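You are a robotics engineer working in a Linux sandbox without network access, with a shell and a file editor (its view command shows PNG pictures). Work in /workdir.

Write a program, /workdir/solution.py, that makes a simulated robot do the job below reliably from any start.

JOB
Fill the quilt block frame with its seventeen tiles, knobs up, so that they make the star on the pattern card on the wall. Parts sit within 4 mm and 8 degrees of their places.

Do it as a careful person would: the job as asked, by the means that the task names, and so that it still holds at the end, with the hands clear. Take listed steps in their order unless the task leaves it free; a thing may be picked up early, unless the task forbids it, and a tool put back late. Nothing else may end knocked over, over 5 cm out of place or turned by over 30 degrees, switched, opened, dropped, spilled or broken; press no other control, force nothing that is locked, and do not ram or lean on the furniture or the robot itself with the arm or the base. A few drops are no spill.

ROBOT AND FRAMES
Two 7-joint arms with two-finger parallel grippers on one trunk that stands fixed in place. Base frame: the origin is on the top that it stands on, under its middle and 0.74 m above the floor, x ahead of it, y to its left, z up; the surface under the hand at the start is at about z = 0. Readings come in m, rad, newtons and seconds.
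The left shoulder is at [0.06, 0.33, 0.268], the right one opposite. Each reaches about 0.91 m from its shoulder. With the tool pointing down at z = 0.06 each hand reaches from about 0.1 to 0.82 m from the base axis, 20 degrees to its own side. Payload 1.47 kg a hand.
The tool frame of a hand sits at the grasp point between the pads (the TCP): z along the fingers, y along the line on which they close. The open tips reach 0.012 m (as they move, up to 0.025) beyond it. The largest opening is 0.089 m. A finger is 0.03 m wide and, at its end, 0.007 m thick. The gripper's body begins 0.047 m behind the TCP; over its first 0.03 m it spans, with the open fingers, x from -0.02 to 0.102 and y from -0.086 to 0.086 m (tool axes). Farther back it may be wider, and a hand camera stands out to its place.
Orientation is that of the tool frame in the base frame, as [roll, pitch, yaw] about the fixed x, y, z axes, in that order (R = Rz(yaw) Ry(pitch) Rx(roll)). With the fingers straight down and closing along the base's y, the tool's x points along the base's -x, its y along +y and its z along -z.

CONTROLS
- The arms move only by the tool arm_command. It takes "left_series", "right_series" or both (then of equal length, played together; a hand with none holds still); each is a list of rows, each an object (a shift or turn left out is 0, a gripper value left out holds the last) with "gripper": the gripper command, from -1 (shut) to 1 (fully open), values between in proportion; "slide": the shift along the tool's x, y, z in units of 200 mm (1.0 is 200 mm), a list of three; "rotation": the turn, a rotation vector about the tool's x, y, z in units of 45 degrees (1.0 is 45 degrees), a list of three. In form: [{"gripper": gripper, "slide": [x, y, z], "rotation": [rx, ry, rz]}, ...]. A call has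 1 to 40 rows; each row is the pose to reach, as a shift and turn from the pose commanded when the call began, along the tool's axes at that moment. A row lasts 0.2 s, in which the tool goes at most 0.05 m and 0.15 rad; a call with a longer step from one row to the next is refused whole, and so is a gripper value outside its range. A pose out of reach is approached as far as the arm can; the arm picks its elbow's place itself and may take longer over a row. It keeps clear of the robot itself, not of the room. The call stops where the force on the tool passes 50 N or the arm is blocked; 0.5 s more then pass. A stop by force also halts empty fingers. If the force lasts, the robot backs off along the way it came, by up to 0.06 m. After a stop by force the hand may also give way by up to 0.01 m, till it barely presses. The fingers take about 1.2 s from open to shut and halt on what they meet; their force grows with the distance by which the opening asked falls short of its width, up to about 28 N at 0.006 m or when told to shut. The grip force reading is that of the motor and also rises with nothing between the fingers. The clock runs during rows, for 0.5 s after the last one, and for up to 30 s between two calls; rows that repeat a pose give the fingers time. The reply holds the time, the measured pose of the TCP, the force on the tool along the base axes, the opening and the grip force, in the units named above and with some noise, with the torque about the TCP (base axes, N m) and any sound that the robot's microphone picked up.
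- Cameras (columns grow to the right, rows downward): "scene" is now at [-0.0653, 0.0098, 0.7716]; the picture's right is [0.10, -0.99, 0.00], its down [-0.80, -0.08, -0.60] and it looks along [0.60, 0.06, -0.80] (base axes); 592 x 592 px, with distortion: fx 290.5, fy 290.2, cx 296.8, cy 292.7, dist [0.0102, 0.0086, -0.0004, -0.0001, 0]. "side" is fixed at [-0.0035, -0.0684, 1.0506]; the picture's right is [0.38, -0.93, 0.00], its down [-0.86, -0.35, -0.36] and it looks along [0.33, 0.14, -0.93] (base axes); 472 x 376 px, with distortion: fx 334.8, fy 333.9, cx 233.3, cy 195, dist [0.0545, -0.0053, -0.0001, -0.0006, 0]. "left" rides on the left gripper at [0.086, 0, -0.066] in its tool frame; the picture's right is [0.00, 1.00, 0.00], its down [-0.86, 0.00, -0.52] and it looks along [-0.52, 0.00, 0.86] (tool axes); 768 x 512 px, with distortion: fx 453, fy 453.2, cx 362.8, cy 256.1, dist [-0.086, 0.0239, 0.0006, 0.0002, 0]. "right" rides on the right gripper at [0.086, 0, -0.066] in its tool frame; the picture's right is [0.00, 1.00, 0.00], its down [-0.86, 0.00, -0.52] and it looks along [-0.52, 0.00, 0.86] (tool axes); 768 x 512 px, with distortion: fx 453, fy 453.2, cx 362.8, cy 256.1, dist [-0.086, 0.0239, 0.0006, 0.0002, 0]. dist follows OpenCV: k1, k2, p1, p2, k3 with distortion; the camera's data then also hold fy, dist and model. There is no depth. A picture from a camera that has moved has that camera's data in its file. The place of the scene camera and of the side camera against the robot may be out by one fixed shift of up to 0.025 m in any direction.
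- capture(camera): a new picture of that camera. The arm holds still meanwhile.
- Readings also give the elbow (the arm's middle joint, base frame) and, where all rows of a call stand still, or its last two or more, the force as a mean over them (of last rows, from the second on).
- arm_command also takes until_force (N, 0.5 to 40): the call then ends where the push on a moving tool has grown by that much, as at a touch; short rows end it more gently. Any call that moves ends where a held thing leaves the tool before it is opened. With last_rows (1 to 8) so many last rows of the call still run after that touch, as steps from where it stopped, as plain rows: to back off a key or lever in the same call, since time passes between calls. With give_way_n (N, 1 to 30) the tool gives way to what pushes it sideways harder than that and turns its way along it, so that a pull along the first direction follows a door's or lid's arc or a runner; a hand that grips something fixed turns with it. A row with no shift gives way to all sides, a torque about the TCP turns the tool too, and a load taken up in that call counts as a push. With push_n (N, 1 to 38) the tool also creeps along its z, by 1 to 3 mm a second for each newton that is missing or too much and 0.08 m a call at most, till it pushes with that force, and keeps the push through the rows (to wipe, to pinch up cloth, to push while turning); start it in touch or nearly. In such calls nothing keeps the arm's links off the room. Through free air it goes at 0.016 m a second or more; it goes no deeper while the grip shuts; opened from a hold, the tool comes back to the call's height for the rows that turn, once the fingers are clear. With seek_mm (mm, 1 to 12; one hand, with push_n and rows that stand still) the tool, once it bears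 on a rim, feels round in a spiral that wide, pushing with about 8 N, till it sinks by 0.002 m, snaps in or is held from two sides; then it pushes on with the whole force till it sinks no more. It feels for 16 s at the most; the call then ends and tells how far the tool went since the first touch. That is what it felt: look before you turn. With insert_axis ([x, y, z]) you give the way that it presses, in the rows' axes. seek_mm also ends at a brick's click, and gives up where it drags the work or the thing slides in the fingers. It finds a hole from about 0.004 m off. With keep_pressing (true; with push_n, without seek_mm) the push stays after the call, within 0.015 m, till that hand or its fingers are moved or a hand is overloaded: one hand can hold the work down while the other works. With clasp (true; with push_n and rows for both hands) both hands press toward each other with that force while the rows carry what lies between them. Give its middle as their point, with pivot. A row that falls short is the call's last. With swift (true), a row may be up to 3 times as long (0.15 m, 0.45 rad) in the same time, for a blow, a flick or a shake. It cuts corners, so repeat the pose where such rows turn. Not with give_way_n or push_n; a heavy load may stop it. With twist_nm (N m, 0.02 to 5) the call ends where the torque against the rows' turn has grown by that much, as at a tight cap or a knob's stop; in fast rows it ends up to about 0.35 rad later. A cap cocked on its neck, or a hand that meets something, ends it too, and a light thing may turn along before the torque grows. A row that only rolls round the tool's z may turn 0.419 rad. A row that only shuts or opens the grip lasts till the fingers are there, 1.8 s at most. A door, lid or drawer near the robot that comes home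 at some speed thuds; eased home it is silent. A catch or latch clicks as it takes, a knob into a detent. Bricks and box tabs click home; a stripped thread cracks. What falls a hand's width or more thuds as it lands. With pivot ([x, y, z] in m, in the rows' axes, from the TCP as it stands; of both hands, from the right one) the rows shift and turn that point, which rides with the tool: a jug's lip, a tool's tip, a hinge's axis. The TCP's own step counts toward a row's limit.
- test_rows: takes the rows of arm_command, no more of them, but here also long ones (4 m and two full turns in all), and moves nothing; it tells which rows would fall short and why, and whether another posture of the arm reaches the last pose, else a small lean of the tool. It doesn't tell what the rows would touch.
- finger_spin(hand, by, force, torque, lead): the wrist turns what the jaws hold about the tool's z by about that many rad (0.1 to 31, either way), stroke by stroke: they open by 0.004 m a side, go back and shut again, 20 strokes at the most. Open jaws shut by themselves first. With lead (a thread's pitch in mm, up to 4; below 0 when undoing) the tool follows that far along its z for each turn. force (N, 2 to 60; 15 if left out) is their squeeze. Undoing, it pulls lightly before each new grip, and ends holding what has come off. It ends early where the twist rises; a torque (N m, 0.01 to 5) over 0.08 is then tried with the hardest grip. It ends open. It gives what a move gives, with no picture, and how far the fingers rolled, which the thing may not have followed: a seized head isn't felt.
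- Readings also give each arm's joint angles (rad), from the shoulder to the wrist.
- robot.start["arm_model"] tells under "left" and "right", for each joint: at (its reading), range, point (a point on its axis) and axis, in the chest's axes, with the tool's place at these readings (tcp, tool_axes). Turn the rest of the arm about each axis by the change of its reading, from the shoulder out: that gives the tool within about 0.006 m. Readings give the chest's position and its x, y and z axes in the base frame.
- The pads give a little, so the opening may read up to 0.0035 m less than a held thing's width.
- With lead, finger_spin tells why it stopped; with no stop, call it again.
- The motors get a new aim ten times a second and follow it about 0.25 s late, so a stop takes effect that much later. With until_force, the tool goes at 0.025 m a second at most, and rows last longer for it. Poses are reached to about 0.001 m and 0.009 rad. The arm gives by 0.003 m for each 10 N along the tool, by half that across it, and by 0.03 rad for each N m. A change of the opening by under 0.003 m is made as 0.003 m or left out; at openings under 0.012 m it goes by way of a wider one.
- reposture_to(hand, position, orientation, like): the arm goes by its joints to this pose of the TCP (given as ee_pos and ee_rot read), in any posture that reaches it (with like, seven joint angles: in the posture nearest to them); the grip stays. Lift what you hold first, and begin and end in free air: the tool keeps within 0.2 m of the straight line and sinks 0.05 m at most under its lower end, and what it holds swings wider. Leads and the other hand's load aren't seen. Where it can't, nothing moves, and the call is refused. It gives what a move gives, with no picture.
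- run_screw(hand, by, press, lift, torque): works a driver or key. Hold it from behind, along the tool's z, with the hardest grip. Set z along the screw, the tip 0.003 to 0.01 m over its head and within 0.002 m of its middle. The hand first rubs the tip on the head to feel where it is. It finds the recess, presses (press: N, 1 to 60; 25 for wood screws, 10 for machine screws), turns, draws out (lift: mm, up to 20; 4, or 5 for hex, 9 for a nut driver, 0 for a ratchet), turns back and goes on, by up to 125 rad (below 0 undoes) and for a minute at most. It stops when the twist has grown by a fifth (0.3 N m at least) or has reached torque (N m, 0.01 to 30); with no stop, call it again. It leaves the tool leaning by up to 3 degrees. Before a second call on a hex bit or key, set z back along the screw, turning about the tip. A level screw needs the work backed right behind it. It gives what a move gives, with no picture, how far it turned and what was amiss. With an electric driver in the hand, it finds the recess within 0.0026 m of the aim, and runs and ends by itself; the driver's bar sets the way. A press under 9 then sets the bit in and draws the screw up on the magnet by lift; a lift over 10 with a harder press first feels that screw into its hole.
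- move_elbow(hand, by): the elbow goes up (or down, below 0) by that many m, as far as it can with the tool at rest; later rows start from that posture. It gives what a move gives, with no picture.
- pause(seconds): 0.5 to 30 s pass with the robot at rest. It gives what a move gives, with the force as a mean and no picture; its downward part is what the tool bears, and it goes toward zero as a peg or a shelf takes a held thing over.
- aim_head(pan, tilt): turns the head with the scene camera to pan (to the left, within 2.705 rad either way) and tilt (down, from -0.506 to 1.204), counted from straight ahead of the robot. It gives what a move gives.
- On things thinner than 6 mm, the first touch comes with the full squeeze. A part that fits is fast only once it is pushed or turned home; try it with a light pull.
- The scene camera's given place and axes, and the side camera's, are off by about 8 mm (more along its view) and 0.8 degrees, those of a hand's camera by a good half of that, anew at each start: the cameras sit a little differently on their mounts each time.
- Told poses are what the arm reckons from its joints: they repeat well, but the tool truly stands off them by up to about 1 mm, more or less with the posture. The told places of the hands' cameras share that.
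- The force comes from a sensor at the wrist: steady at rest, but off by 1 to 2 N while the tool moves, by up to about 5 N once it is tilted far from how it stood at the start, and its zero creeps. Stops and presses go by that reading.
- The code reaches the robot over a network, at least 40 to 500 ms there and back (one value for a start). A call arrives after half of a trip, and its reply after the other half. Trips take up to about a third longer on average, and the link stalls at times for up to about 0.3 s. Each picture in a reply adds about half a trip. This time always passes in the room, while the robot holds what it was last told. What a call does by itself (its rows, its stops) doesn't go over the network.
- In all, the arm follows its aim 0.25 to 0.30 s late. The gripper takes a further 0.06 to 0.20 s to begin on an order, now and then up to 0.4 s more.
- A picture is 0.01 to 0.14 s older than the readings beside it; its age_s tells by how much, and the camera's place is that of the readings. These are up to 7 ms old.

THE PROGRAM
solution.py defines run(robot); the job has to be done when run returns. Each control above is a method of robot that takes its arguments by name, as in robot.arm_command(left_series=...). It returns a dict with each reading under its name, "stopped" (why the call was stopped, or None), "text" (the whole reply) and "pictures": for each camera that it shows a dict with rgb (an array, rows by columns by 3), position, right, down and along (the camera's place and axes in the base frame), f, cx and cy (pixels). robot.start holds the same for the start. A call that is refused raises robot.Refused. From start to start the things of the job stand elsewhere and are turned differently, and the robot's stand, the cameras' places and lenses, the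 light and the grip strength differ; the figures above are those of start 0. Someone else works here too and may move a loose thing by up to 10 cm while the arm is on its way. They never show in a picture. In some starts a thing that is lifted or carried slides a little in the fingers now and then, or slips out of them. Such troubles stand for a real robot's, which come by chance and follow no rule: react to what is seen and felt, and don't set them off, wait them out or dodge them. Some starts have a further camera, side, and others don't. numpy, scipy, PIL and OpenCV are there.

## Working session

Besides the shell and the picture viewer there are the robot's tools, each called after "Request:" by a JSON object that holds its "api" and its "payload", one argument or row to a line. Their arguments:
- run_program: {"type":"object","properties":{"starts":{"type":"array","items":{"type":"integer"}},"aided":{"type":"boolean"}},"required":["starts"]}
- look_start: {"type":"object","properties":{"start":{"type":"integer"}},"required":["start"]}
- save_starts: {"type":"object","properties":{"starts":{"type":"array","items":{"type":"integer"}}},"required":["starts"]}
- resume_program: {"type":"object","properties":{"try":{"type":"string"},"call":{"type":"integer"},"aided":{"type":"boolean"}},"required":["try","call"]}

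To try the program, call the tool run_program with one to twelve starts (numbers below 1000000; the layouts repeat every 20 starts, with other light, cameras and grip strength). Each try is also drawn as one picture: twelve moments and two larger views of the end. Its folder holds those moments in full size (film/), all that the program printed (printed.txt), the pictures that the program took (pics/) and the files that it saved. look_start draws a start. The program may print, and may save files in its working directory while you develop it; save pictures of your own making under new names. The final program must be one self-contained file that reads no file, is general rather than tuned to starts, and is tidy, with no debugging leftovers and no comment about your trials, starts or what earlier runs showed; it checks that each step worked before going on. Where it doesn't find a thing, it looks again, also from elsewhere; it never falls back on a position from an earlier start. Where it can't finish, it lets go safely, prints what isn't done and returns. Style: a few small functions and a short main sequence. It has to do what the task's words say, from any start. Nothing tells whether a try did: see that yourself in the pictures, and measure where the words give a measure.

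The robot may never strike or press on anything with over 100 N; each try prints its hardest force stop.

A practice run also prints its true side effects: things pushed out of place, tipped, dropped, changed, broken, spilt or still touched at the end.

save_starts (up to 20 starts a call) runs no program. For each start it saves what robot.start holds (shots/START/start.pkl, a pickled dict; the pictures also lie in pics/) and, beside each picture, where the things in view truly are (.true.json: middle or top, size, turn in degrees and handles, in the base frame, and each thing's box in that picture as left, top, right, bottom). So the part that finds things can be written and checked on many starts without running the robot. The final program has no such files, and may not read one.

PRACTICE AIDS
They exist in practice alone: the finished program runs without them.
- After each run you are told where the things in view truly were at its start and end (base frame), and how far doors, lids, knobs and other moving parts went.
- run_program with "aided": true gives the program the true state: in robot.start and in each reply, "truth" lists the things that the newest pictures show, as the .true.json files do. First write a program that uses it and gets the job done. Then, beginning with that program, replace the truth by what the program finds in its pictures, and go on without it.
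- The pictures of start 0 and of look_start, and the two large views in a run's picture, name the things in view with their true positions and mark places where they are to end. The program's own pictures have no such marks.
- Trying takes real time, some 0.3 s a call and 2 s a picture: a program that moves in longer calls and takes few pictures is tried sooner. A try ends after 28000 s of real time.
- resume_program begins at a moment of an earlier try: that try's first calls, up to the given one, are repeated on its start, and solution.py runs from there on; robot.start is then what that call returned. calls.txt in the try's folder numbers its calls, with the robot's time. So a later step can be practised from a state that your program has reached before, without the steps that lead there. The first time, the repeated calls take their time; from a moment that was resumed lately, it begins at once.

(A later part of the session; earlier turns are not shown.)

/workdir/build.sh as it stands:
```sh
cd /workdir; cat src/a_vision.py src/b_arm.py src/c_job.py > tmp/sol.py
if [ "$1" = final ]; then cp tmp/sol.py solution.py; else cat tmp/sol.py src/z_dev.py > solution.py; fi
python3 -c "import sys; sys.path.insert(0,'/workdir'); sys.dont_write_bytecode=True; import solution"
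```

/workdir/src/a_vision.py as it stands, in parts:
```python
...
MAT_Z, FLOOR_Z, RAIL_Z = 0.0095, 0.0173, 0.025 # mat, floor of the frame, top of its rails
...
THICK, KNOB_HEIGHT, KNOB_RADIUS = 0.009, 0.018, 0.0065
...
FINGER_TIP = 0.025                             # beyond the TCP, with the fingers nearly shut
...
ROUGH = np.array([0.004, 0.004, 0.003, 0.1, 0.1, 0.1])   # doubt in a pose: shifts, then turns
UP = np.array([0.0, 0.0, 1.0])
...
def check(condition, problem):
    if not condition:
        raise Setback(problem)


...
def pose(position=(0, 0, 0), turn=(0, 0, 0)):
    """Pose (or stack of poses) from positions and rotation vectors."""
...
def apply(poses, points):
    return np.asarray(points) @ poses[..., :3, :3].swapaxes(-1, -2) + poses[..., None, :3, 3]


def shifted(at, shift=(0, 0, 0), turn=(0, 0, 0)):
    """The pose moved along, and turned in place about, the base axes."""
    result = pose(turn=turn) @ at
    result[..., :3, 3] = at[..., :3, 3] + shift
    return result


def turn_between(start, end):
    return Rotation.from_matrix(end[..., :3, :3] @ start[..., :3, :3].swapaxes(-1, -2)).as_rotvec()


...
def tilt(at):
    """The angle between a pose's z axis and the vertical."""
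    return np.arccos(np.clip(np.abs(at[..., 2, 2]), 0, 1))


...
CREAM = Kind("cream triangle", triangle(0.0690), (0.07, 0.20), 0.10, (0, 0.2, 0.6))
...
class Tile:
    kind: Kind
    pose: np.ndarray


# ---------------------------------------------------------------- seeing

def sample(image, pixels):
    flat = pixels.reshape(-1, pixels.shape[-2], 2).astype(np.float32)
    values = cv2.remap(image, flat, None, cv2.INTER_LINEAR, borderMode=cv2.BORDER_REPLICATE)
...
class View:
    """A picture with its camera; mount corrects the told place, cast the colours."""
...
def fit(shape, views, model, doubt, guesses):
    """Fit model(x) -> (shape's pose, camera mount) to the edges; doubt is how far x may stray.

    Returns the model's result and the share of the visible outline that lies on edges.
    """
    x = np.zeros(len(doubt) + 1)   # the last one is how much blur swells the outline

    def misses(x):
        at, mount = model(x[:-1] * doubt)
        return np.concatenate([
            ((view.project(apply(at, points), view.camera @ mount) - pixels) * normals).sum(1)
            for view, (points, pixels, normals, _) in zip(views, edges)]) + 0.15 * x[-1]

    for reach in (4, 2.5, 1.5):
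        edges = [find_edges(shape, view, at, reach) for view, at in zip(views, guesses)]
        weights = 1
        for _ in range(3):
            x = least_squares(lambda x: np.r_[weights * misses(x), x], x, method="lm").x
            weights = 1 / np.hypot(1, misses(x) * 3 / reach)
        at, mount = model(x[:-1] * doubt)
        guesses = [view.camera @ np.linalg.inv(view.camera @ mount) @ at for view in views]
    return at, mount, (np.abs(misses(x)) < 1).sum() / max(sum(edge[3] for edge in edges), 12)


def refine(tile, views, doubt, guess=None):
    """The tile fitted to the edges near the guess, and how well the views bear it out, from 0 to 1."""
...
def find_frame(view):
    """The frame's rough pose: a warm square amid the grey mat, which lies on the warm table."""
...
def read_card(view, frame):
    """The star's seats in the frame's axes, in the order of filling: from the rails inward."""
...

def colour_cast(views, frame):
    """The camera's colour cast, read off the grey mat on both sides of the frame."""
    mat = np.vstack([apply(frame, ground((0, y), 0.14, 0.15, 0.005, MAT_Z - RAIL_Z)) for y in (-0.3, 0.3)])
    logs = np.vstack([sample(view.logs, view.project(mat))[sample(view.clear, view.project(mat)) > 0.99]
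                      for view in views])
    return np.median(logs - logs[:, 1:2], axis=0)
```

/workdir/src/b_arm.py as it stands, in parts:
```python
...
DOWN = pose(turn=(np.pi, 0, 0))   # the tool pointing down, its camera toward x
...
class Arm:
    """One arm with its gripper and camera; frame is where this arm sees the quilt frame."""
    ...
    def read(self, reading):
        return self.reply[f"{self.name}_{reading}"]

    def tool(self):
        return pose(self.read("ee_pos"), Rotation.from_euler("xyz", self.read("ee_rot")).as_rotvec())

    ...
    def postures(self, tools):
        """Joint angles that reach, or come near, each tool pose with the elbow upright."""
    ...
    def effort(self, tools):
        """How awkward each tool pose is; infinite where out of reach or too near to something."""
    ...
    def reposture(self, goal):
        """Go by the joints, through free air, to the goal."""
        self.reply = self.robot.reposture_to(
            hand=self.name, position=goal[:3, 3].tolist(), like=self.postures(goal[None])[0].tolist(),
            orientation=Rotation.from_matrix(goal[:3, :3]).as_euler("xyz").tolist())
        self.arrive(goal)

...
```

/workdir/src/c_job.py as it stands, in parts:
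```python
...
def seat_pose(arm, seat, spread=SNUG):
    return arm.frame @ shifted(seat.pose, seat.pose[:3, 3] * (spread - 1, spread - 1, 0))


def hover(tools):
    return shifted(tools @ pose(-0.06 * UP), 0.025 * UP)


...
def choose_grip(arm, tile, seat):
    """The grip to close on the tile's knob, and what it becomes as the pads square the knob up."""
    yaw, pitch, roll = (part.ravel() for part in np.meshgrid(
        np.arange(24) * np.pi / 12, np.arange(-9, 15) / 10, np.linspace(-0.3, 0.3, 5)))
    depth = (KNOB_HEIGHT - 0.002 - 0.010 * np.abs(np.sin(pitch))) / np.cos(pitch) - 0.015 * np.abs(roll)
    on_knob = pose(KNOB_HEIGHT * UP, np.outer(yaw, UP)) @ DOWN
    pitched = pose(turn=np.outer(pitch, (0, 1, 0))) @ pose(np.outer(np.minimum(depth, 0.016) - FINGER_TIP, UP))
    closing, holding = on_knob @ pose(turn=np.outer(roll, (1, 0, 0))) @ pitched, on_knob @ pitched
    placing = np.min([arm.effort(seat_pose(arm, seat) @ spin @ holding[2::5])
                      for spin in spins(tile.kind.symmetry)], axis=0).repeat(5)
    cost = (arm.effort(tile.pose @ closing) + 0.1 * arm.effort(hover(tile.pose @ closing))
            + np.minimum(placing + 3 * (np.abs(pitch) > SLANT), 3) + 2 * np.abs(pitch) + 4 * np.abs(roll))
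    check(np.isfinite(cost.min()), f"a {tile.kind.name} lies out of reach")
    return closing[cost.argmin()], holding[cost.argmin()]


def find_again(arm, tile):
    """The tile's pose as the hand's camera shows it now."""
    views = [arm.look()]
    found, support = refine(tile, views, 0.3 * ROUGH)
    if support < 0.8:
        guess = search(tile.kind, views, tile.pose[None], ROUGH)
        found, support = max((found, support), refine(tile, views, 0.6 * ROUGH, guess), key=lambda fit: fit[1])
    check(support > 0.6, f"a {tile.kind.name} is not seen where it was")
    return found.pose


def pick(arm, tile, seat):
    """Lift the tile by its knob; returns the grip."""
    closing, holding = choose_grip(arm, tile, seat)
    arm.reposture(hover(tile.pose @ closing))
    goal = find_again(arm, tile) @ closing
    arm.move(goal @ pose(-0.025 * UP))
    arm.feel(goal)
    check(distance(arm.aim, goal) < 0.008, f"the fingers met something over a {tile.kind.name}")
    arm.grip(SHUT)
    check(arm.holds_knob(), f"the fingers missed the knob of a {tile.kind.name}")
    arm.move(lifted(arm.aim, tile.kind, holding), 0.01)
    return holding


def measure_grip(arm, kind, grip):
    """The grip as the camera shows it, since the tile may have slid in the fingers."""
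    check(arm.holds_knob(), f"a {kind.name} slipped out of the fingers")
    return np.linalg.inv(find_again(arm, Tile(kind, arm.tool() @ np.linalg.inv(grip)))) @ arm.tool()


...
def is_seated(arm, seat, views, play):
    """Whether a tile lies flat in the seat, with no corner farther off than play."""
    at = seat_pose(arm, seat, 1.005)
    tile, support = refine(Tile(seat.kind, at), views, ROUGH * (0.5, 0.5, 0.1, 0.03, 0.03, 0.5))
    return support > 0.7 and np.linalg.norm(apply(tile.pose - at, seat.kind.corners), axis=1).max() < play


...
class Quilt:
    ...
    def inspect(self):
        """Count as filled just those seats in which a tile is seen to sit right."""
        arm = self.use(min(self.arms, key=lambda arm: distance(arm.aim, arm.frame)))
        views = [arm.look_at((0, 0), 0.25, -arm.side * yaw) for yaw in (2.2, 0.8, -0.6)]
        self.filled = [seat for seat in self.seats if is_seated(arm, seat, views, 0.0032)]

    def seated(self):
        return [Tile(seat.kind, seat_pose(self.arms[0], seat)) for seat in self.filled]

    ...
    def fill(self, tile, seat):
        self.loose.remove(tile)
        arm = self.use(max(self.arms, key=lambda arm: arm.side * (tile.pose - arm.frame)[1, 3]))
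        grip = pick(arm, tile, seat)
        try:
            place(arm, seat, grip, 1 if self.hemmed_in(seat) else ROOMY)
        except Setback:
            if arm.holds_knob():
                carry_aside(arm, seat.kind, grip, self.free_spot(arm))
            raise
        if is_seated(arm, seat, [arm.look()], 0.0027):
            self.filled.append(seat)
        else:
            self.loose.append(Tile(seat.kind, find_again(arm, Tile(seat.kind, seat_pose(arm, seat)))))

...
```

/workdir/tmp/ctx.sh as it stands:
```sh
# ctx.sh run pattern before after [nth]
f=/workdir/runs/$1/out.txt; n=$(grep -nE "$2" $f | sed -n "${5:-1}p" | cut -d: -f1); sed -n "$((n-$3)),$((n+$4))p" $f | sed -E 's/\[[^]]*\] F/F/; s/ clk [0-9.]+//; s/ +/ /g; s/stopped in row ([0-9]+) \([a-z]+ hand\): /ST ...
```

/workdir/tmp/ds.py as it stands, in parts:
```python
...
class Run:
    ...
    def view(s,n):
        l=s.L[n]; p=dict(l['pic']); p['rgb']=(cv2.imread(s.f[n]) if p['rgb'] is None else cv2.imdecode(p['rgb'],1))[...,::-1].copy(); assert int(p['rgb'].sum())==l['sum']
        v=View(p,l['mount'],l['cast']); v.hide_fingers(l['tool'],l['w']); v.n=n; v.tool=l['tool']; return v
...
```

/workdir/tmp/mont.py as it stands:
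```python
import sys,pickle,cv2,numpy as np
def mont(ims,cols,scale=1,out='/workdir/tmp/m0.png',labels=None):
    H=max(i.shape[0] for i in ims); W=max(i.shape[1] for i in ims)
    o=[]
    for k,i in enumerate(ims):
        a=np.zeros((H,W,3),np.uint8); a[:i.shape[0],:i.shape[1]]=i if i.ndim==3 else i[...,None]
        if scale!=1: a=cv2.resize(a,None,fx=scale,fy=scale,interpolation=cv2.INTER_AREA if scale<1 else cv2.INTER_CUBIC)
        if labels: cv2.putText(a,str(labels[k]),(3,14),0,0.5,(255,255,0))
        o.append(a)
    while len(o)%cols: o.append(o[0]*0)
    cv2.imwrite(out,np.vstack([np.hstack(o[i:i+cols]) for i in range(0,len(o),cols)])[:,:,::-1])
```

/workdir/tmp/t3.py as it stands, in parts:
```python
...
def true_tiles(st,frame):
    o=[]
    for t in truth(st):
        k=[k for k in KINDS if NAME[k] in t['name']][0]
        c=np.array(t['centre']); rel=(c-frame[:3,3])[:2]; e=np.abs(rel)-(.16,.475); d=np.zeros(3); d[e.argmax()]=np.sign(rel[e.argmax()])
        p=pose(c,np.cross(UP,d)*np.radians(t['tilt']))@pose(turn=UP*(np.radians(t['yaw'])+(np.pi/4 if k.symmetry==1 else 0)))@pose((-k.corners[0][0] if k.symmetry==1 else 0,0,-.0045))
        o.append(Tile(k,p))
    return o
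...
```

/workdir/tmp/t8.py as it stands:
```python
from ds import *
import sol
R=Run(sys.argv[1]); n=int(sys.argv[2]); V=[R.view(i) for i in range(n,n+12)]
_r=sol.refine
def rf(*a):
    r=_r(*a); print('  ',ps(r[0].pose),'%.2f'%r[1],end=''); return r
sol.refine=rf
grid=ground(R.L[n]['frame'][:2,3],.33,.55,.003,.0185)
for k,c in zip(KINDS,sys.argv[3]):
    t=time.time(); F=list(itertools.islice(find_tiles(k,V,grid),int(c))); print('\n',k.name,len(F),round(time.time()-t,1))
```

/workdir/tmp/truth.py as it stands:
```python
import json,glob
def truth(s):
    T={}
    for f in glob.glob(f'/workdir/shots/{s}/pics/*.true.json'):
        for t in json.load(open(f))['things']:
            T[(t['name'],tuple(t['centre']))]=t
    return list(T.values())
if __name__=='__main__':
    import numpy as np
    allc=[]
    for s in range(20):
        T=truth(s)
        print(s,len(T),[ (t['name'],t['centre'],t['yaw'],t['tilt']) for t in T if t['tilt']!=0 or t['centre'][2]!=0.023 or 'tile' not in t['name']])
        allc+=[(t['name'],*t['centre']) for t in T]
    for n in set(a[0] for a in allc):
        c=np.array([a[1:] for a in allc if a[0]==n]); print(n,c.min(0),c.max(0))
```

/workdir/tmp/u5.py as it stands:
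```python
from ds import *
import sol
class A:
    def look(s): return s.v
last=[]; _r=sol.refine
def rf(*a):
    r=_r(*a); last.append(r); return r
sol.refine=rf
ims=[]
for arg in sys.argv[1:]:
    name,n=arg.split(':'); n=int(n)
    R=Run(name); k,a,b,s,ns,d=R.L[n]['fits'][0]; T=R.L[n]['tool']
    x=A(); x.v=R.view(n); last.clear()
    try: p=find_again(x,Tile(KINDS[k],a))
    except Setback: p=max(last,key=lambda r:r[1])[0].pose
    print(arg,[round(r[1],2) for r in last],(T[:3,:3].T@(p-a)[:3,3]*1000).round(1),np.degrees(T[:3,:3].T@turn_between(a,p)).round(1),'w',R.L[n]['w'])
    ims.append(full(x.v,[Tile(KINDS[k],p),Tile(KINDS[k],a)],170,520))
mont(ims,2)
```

```bash
cd /workdir && cat tmp/t3.py; cd tmp; python3 t8.py 008_start13 12 00400 | cut -c1-400; grep -E "post" ../runs/008_start1/out.txt | wc -l; python3 -c "
from ds import *
R=Run('008_start1'); print([(n,R.L[n]['h']) for n in (42,66,87,133)])"
```

```text
import sys,pickle,time; sys.path[:0]=['/workdir/tmp']
from sol import *
from truth import truth
np.set_printoptions(precision=3,suppress=True,linewidth=170)
NAME={GREEN:'small square',CREAM:'large tri',RED:'red',BLUE:'blue',YELLOW:'large square'}
class R: pass
def true_tiles(st,frame):
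    o=[]
    for t in truth(st):
        k=[k for k in KINDS if NAME[k] in t['name']][0]
        c=np.array(t['centre']); rel=(c-frame[:3,3])[:2]; e=np.abs(rel)-(.16,.475); d=np.zeros(3); d[e.argmax()]=np.sign(rel[e.argmax()])
        p=pose(c,np.cross(UP,d)*np.radians(t['tilt']))@pose(turn=UP*(np.radians(t['yaw'])+(np.pi/4 if k.symmetry==1 else 0)))@pose((-k.corners[0][0] if k.symmetry==1 else 0,0,-.0045))
        o.append(Tile(k,p))
    return o
if __name__=='__main__':
  L=pickle.load(open(f'/workdir/runs/005_start0/log.pkl','rb')); v=View(L[2]['pic']); seats=read_card(v,find_frame(v))
  for st in (0,3,13,14):
    L=pickle.load(open(f'/workdir/runs/005_start{st}/log.pkl','rb')); v=View(L[2]['pic']); print([s.kind.name[0] for s in read_card(v,find_frame(v))][8:16])
  for st in range(20):
    r=R(); r.start=pickle.load(open(f'/workdir/shots/{st}/start.pkl','rb'))
    fr=find_frame(View(r.start['pictures']['scene'])); arms=[Arm(r,h,fr) for h in('left','right')]
    txt=''
    for t in true_tiles(st,fr):
        a=arms[int(t.pose[1,3]<fr[1,3])]; rr=np.linalg.norm((t.pose[:3,3]-a.joints[0])[:2])
        if rr>.2 and tilt(t.pose)<.2: continue
        t0=time.time()
        try:
            c,h=choose_grip(a,t,[s for s in seats if s.kind is t.kind][0]); q=a.postures((t.pose@c)[None])[0]
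            txt+=' |%s r%.2f t%.0f: p%.0f m%.0f j7 %.1f'%(t.kind.name[0],rr,np.degrees(tilt(t.pose)),np.degrees(tilt(h)),np.degrees(tilt(c)),q[6])
        except Setback: txt+=' |%s r%.2f t%.0f FAIL %s'%(t.kind.name[0],rr,np.degrees(tilt(t.pose)),t.pose[:3,3])
    print(st,fr[:2,3],txt,round(time.time()-t0,1))

 green square 0 0.0

 cream triangle 0 0.0
   (404.1 -190.8 18.4 y135.1 t1.1) 0.99   (305.0 -275.0 19.7 y-134.5 t1.0) 1.00   (398.4 -377.8 19.6 y89.3 t1.8) 0.99   (533.3 261.3 14.2 y151.3 t47.9) 0.07   (551.7 254.1 8.3 y32.9 t11.4) -0.01   (544.9 264.8 11.9 y132.1 t89.2) 0.77   (551.9 273.5 28.1 y-72.4 t82.9) 0.44   (548.8 266.8 18.0 y121.5 t82.7) 0.38
 red triangle 4 1.0

 blue triangle 0 0.0

 yellow square 0 0.0
111
[(42, 'left'), (66, 'left'), (87, 'left'), (133, 'left')]
```

```bash
cd /workdir/tmp; cat > u9.py <<'E'
from ds import *
for name in sys.argv[1:]:
    R=Run(name); o=''
    for n,l in enumerate(R.L):
        if len(l['fits'])==17 and len(l['fits'][0][4])<=3 and l['fits'][0][5][0][3]<.01:
            ns=l['fits'][0][4]; V=[R.view(i) for i in (ns if len(ns)==3 else range(n,n+3))]; F=l['frame']
            at,_,s=fit(Rails,V,lambda x:(shifted(F,x[:3],x[3:]),np.eye(4)),ROUGH*(1,1,.01,.001,.001,.3),[F]*3)
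            o+=' | %d%s %.1f %.1f y%.1f s%.2f'%(n,l['h'][0],*(at-F)[:2,3]*1000,np.degrees(turn_between(F,at)[2]),s)
    print(name,o[:330])
E
python3 u9.py 007_start0 008_start1 008_start2 008_start3 008_start8 008_start13; python3 u5.py 008_start1:82 >/dev/null; sh ctx.sh 008_start1 "look 82" 0 12
```

```text
007_start0  | 108l 0.3 0.0 y-0.0 s0.58 | 125r 0.1 0.2 y0.0 s0.62 | 142l 0.1 0.2 y-0.0 s0.63 | 159l 0.1 0.3 y-0.0 s0.65 | 176r 0.1 0.1 y-0.0 s0.64
008_start1  | 42l -0.2 -0.1 y0.1 s0.96 | 66l 0.2 -0.0 y0.2 s0.86 | 87l -0.1 1.0 y0.1 s0.79 | 133l 0.1 0.8 y0.2 s0.64
008_start2  | 59r -0.6 0.0 y-0.0 s0.66 | 95l -0.7 -0.1 y-0.1 s0.63 | 116r -0.6 -0.0 y-0.0 s0.72 | 137r -0.5 -0.1 y-0.1 s0.75 | 158r -0.5 -0.1 y-0.0 s0.71 | 180r -0.5 -0.1 y-0.0 s0.64
008_start3  | 75l -0.4 -0.3 y0.1 s0.60
008_start8  | 75l -0.3 0.4 y-0.0 s0.61
008_start13  | 67r -0.2 -0.1 y0.0 s0.62 | 85r 0.1 -0.1 y-0.0 s0.63 | 100r -0.1 -0.2 y-0.0 s0.63 | 115l -0.0 0.2 y-0.0 s0.60 | 130l 0.3 0.1 y-0.1 s0.58 | 145l 0.3 0.1 y0.0 s0.57 | 160l 0.3 0.1 y-0.0 s0.61 | 175l 0.4 0.3 y-0.0 s0.62 | 193l 0.3 0.2 y-0.0 s0.59
 406 look 82
 406 refine cream 1 (341.3 -21.7 69.9 y89.9 t0.2) -> (340.4 -22.7 69.9 y90.3 t0.8) 0.78
 406 refine cream 1 (341.3 -21.7 69.9 y89.9 t0.2) -> (341.1 -23.7 71.0 y89.9 t2.2) 0.88
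 406 HELD (1.8 -0.0 27.8 y-164.9 t5.7) -> (3.5 0.7 26.6 y-164.9 t6.6)
 407 cmd1 l (342.8 -20.3 96.8 y-75.3 t6.6) F [0.1, -0.5, -0.3] w 0.0128 
 411 cmd17 l (342.8 -19.9 55.2 y-75.3 t6.6) F [0.2, -0.6, -0.4] w 0.0128 STOP17 the force 
 413 cmd3 l (342.9 -16.8 57.2 y-75.3 t6.1) F [-0.1, -4.8, -1.1] w 0.0128 
 416 cmd1 l (342.9 -16.7 57.2 y-75.3 t6.1) F [0.1, -0.5, -0.2] w 0.0275 
 416 cmd4 l (344.0 -17.6 86.5 y-75.3 t6.5) F [0.1, -0.6, 0.0] w 0.0275 
 417 cmd3 l (344.0 -17.8 136.2 y-75.3 t6.5) F [-0.1, -0.4, -0.5] w 0.0275 
 418 look 83
 [c 0.9 0.7 y0.1 s1.00] 419 
PICK left cream triangle (292.7 259.7 19.3 y12.9 t0.5) seat (-83.3 0.0 1.3 y180.0 t0.0) grip (1.0 0.0 27.9 y-0.0 t5.7) (1.0 0.0 27.9 y-0.0 t5.7)
```

```bash
cd /workdir && python3 - <<'E'
p='src/c_job.py'; s=open(p).read()
s=s.replace('''    depth = (KNOB_HEIGHT - 0.002 - 0.010 * np.abs(np.sin(pitch))) / np.cos(pitch) - 0.015 * np.abs(roll)
''','''    depth = KNOB_HEIGHT - 0.002 - 0.007 * np.abs(np.sin(pitch)) - 0.015 * np.abs(roll)
''').replace("np.outer(np.minimum(depth, 0.016) - FINGER_TIP, UP)","np.outer(depth - FINGER_TIP, UP)")
s=s.replace('''    closing, holding = choose_grip(arm, tile, seat)
    arm.reposture(hover(tile.pose @ closing))
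    goal = find_again(arm, tile) @ closing
''','''    for _ in range(3):
        closing, holding = choose_grip(arm, tile, seat)
        arm.reposture(hover(tile.pose @ closing))
        expected, tile = tile, find_again(arm, tile)
        if tile.offset(expected.pose) < 0.005:
            break
    check(tile.offset(expected.pose) < 0.005, f"a {tile.kind.name} is seen in a new place each time")
    goal = tile.pose @ closing
''')
s=s.replace('''"""The tile's pose as the hand's camera shows it now."""''','''"""The tile as the hand's camera shows it now."""''').replace("    return found.pose\n","    return found\n")
s=s.replace("arm.tool() @ np.linalg.inv(grip)))) @ arm.tool()","arm.tool() @ np.linalg.inv(grip))).pose) @ arm.tool()")
s=s.replace("self.loose.append(Tile(seat.kind, find_again(arm, Tile(seat.kind, seat_pose(arm, seat)))))","self.loose.append(find_again(arm, Tile(seat.kind, seat_pose(arm, seat))))")
s=s.replace("np.linalg.norm(apply(tile.pose - at, seat.kind.corners), axis=1).max() < play","tile.offset(at) < play")
s=s.replace('''        """Count as filled just those seats in which a tile is seen to sit right."""
''','''        """Follow the frame if it has crept, and see in which seats a tile sits right."""
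''')
s=s.replace('''(2.2, 0.8, -0.6)]
''','''(2.2, 0.8, -0.6)]
        creep = follow_frame(views, arm.frame) @ np.linalg.inv(arm.frame)
        for each in self.arms:
            each.frame = creep @ each.frame
''')
open(p,'w').write(s)
p='src/a_vision.py'; s=open(p).read()
s=s.replace('''    pose: np.ndarray

''','''    pose: np.ndarray

    def offset(self, at):
        """How far its worst corner lies from where that pose would put it."""
        return np.linalg.norm(apply(self.pose - at, self.kind.corners), axis=1).max()

''')
s=s.replace('''def colour_cast(''','''def follow_frame(views, frame):
    """The frame's pose, measured anew close to the known one."""
    at, _, support = fit(Rails, views, lambda x: (shifted(frame, (*x[:2], 0), x[2] * UP), np.eye(4)),
                         (0.004, 0.004, 0.03), [frame] * len(views))
    return at if support > 0.45 else frame


def colour_cast(''')
open(p,'w').write(s)
E
sh build.sh; cd tmp; cat > v1.py <<'E'
from t3 import *
rng=np.random.default_rng(int(sys.argv[1]))
L=pickle.load(open(f'/workdir/runs/005_start0/log.pkl','rb')); v=View(L[2]['pic']); seats=read_card(v,find_frame(v))
S=[];FR=[]
for st in range(20):
    r=R(); r.start=pickle.load(open(f'/workdir/shots/{st}/start.pkl','rb'))
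    fr=find_frame(View(r.start['pictures']['scene'])); FR.append(fr); S.append([Tile(t.kind,np.linalg.inv(fr)@t.pose) for t in true_tiles(st,fr)])
arms=[Arm(r,h) for h in('left','right')]
if sys.argv[1]=='0':
  print(np.array([f[:2,3] for f in FR]).T.round(2)); print(sorted((round(np.degrees(tilt(t.pose))),t.kind.name[0]) for s in S for t in s if tilt(t.pose)>.3))
N=0; hard=0
for it in range(int(sys.argv[2])):
    st=it%20; fr=FR[st] if it<20 else pose((rng.uniform(.285,.385),rng.uniform(-.11,.11),RAIL_Z)); txt=''
    for t in S[st]:
        t=Tile(t.kind,fr@t.pose); a=arms[int(t.pose[1,3]<fr[1,3])]; a.frame=fr; rr=np.linalg.norm((t.pose[:3,3]-a.joints[0])[:2])
        if rr>.22 and tilt(t.pose)<.2: continue
        N+=1
        try:
            c,h=choose_grip(a,t,[s for s in seats if s.kind is t.kind][0]); hard+=tilt(h)>.55
        except Setback: txt+=' |%s r%.2f t%.0f %s'%(t.kind.name[0],rr,np.degrees(tilt(t.pose)),t.pose[:2,3])
    if txt: print(it,fr[:2,3],txt)
print(N,hard)
E
time python3 v1.py 0 60
```

```text
[[ 0.36  0.34  0.36  0.35  0.31  0.36  0.34  0.36  0.36  0.39  0.37  0.37  0.36  0.37  0.31  0.35  0.38  0.36  0.36  0.38]
 [ 0.01 -0.1   0.06  0.01 -0.12 -0.    0.    0.06  0.   -0.    0.04 -0.1  -0.01  0.01 -0.11  0.05  0.    0.03 -0.02  0.1 ]]
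[(18, 'r'), (20, 'b'), (21, 'b'), (21, 'c'), (21, 'c'), (21, 'g'), (22, 'c'), (90, 'r')]
29 [ 0.315 -0.017]  |c r0.07 t9 [0.108 0.378]
36 [0.299 0.049]  |b r0.08 t0 [ 0.134 -0.301]
44 [0.293 0.073]  |c r0.08 t8 [0.113 0.271]
49 [ 0.308 -0.099]  |g r0.08 t10 [ 0.101 -0.261] |c r0.05 t9 [0.102 0.297]
286 12
real	1m11.741s
user	2m8.393s
sys	0m0.144s
```

```bash
cd /workdir/tmp; grep -E "SURVEY" ../runs/008_start1/out.txt | grep -oE "c\([^)]*t2[0-9][^)]*\)"; grep CAL ../runs/008_start1/out.txt | cut -c1-60; cat > v2.py <<'E'
from t3 import *
rng=np.random.default_rng(1)
L=pickle.load(open(f'/workdir/runs/005_start0/log.pkl','rb')); v=View(L[2]['pic']); seats=read_card(v,find_frame(v))
r=R(); r.start=pickle.load(open(f'/workdir/shots/1/start.pkl','rb'))
arms=[Arm(r,h) for h in('left','right')]
N=0;F=0
for it in range(150):
    fr=pose((rng.uniform(.29,.38),rng.uniform(-.11,.11),RAIL_Z))
    # a tile leaning off the mat's rim
    if rng.random()<.35: s=rng.choice([-1,1]); p=(rng.uniform(-.16,.16),s*.48); d=s*np.pi/2
    else: s=rng.choice([-1,1],p=[.8,.2]); p=(s*.165,rng.choice([-1,1])*rng.uniform(.15,.47)); d=(s<0)*np.pi
    d+=rng.uniform(-.3,.3); ax=np.cross(UP,(np.cos(d),np.sin(d),0))
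    t=Tile(CREAM,pose(fr[:3,3]+(*p,-.008),ax*np.radians(22))@pose(turn=UP*rng.uniform(0,6.28)))
    a=arms[int(t.pose[1,3]<fr[1,3])]; a.frame=fr; rr=np.linalg.norm((t.pose[:3,3]-a.joints[0])[:2])
    if rr<.11: continue
    N+=1
    try: c,h=choose_grip(a,t,seats[4])
    except Setback: F+=1; print(fr[:2,3],'r%.2f'%rr,t.pose[:2,3],round(np.degrees(d)))
print(N,F)
E
time python3 v2.py
```

```text
c(195.2 186.5 16.9 y172.8 t21.7)
c(195.0 186.4 17.2 y173.3 t22.1)
  22 CAL (340.5 -100.0 25.0 y-0.0 t0.0) (-0.6 -0.5 -5.3 y0.6
  36 CAL (340.3 -100.4 25.0 y-0.0 t0.0) (0.8 1.9 3.6 y0.1 t0
132 0
real	0m27.615s
user	0m53.298s
sys	0m0.080s
```

```bash
cd /workdir/tmp; cat > v3.py <<'E'
from t3 import *
from ds import Run
R1=Run('008_start1')
P=[f[2] for l in R1.L for f in l['fits'] if f[0]==1 and len(f[4])>1 and f[3]>.8 and tilt(f[2])>.35]
r=R(); r.start=pickle.load(open(f'/workdir/shots/1/start.pkl','rb'))
a=Arm(r,'left'); a.frame=R1.L[12]['frame']; print(a.limits.T)
for p in P[:1]:
  for pit in np.arange(-12,13,1)/10:
    yaw,roll=(x.ravel() for x in np.meshgrid(np.arange(48)*np.pi/24,np.linspace(-.3,.3,5)))
    T=p@pose(KNOB_HEIGHT*UP,np.outer(yaw,UP))@DOWN@pose(turn=np.outer(roll,(1,0,0)))@pose(turn=(0,pit,0))@pose(-.012*UP)
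    e=a.effort(T); h=a.effort(hover(T)); i=(e+h).argmin()
    if np.isfinite(e).any(): print(pit,np.isfinite(e).sum(),np.isfinite(h).sum(),np.isfinite(e+h).sum(),a.postures(T[[e.argmin()]])[0].round(1))
E
python3 v3.py
```

```text
[[-3.05 -2.02 -3.05 -0.05 -3.05 -1.66 -3.05]
 [ 3.05  2.06  3.05  3.16  3.05  3.11  3.05]]
-0.8 2 102 2 [ 0.6 -0.3  0.   2.9  0.3  0.9  0.4]
-0.7 39 108 39 [ 0.7 -0.3  0.   2.9  0.2  0.8  0.5]
-0.6 45 87 18 [ 0.8 -0.3  0.   3.   0.   0.8  0.3]
-0.5 40 51 3 [ 0.9 -0.3  0.   3.  -0.   0.8 -0. ]
-0.4 28 0 0 [ 1.  -0.3  0.   3.  -0.2  0.8 -0.1]
-0.3 10 0 0 [ 1.1 -0.3  0.   3.  -0.4  0.8 -0.3]
-0.2 5 0 0 [ 1.3 -0.3  0.   3.  -0.6  0.8  1.3]
0.2 9 0 0 [ 1.3 -0.3  0.   3.  -0.6  0.8 -1.8]
0.3 15 0 0 [ 1.1 -0.3  0.   3.  -0.4  0.8 -1.8]
0.4 20 0 0 [ 1.  -0.3  0.   3.  -0.2  0.8 -1.9]
0.5 25 18 4 [ 0.9 -0.3  0.   2.9 -0.1  0.8 -2. ]
0.6 28 34 15 [ 0.8 -0.3  0.   2.9  0.1  0.8 -2.2]
0.7 24 41 24 [ 0.7 -0.3  0.   2.9  0.2  0.8 -2.3]
0.8 21 37 21 [ 0.6 -0.2  0.   2.9  0.3  0.9 -2.6]
0.9 13 30 13 [ 0.6 -0.1  0.   2.8  0.3  1.  -2.5]
1.0 6 19 6 [ 0.5 -0.   0.   2.7  0.3  1.1 -2.5]
1.1 3 16 3 [ 0.5  0.1  0.   2.7  0.3  1.1 -2.6]
```

```bash
cd /workdir/tmp; grep -nE "SETBACK|PICK left cream|SURVEY" ../runs/008_start1/out.txt | sed -E 's/[gbry]\([^)]*\)//g; s/ +/ /g' | cut -c1-190
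```

```text
77: 66 SURVEY 17 + 0 c(207.6 71.9 18.8 y52.3 t1.3) c(378.6 375.2 16.3 y149.9 t7.4) c(292.5 260.2 18.3 y12.9 t0.7) c(195.2 186.5 16.9 y172.8 t21.7) 
160:PICK left cream triangle (207.6 71.9 18.8 y52.3 t1.3) seat (83.3 0.0 1.3 y0.0 t0.0) grip (0.3 -1.0 27.9 y-75.0 t5.7) (0.3 -1.0 27.9 y-75.0 t5.7)
200:SETBACK a cream triangle won't go into its seat
252: 268 SURVEY 13 + 4 c(290.5 110.9 18.2 y29.9 t1.1) c(378.9 375.0 16.9 y150.3 t6.6) c(292.7 259.8 18.5 y12.9 t0.5) c(195.0 186.4 17.2 y173.3 t22.1) 
255:PICK left cream triangle (290.5 110.9 18.2 y29.9 t1.1) seat (83.3 0.0 1.3 y0.0 t0.0) grip (0.0 0.0 27.0 y-60.0 t0.0) (0.0 0.0 27.0 y-60.0 t0.0)
275:PICK left cream triangle (195.0 186.4 17.2 y173.3 t22.1) seat (0.0 83.3 1.3 y90.0 t0.0) grip (-4.8 7.8 32.0 y159.2 t33.0) (-6.9 4.0 32.7 y150.0 t28.6)
320:SETBACK a cream triangle won't go into its seat
371: 391 SURVEY 12 + 5 c(257.0 134.4 19.3 y156.6 t0.4) c(292.7 259.7 19.3 y12.9 t0.5) c(116.8 -703.0 29.6 y2.7 t10.5) 
374:PICK left cream triangle (257.0 134.4 19.3 y156.6 t0.4) seat (0.0 83.3 1.3 y90.0 t0.0) grip (-1.0 -0.3 27.9 y-165.0 t5.7) (-1.0 -0.3 27.9 y-165.0 t5.7)
395:PICK left cream triangle (292.7 259.7 19.3 y12.9 t0.5) seat (-83.3 0.0 1.3 y180.0 t0.0) grip (1.0 0.0 27.9 y-0.0 t5.7) (1.0 0.0 27.9 y-0.0 t5.7)
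416:SETBACK a cream triangle lies out of reach
460: 482 SURVEY 10 + 7 c(378.4 375.4 16.4 y149.8 t7.6) 
463:PICK left cream triangle (378.4 375.4 16.4 y149.8 t7.6) seat (-0.0 -83.3 1.3 y-90.0 t0.0) grip (0.0 0.0 27.0 y0.0 t0.0) (0.0 0.0 27.0 y0.0 t0.0)
```

```bash
cd /workdir/tmp; sh ctx.sh 008_start2 "missed the knob" 9 1; grep -E "SURVEY" ../runs/008_start2/out.txt | head -2| sed -E 's/[gcry]\([^)]*\)//g; s/ +/ /g'
```

```text
 [b -0.4 0.8 y0.5 s1.00] 324 
PICK right blue triangle (464.5 -215.6 17.8 y-45.1 t1.0) seat (-66.7 -33.3 1.3 y135.0 t0.0) grip (0.0 0.0 27.0 y0.0 t0.0) (0.0 0.0 27.0 y0.0 t0.0)
 326 post r (464.2 -217.1 130.1 y-45.2 t1.0) F [0.2, 0.5, -0.1] w 0.0277 
 327 look 58
 327 refine blue 1 (464.5 -215.6 17.8 y-45.1 t1.0) -> (464.7 -215.3 17.9 y-45.3 t0.9) 1.00
 328 cmd3 r (464.5 -215.8 70.0 y-45.1 t1.0) F [0.2, 0.4, 0.0] w 0.0277 
 329 cmd9 r (464.4 -215.9 45.1 y-45.1 t1.0) F [0.2, 0.5, -0.1] w 0.0277 
 330 cmd1 r (464.3 -215.9 45.1 y-45.1 t1.1) F [0.3, 0.6, -0.1] w 0.0 
 330 
SETBACK the fingers missed the knob of a blue triangle
 331 cmd1 r (464.3 -215.9 45.0 y-45.1 t1.1) F [0.4, 0.6, -0.2] w 0.0281 
 58 SURVEY 17 + 0 b(312.4 -209.3 18.1 y-95.6 t1.4) b(464.5 -215.6 17.8 y-45.1 t1.0) b(218.6 -177.1 19.4 y143.7 t2.7) b(465.1 398.2 18.6 y40.8 t0.8) 
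 378 SURVEY 7 + 10 b(370.5 -197.9 19.9 y-43.9 t1.0) b(465.3 398.1 20.1 y41.2 t1.4) 
```

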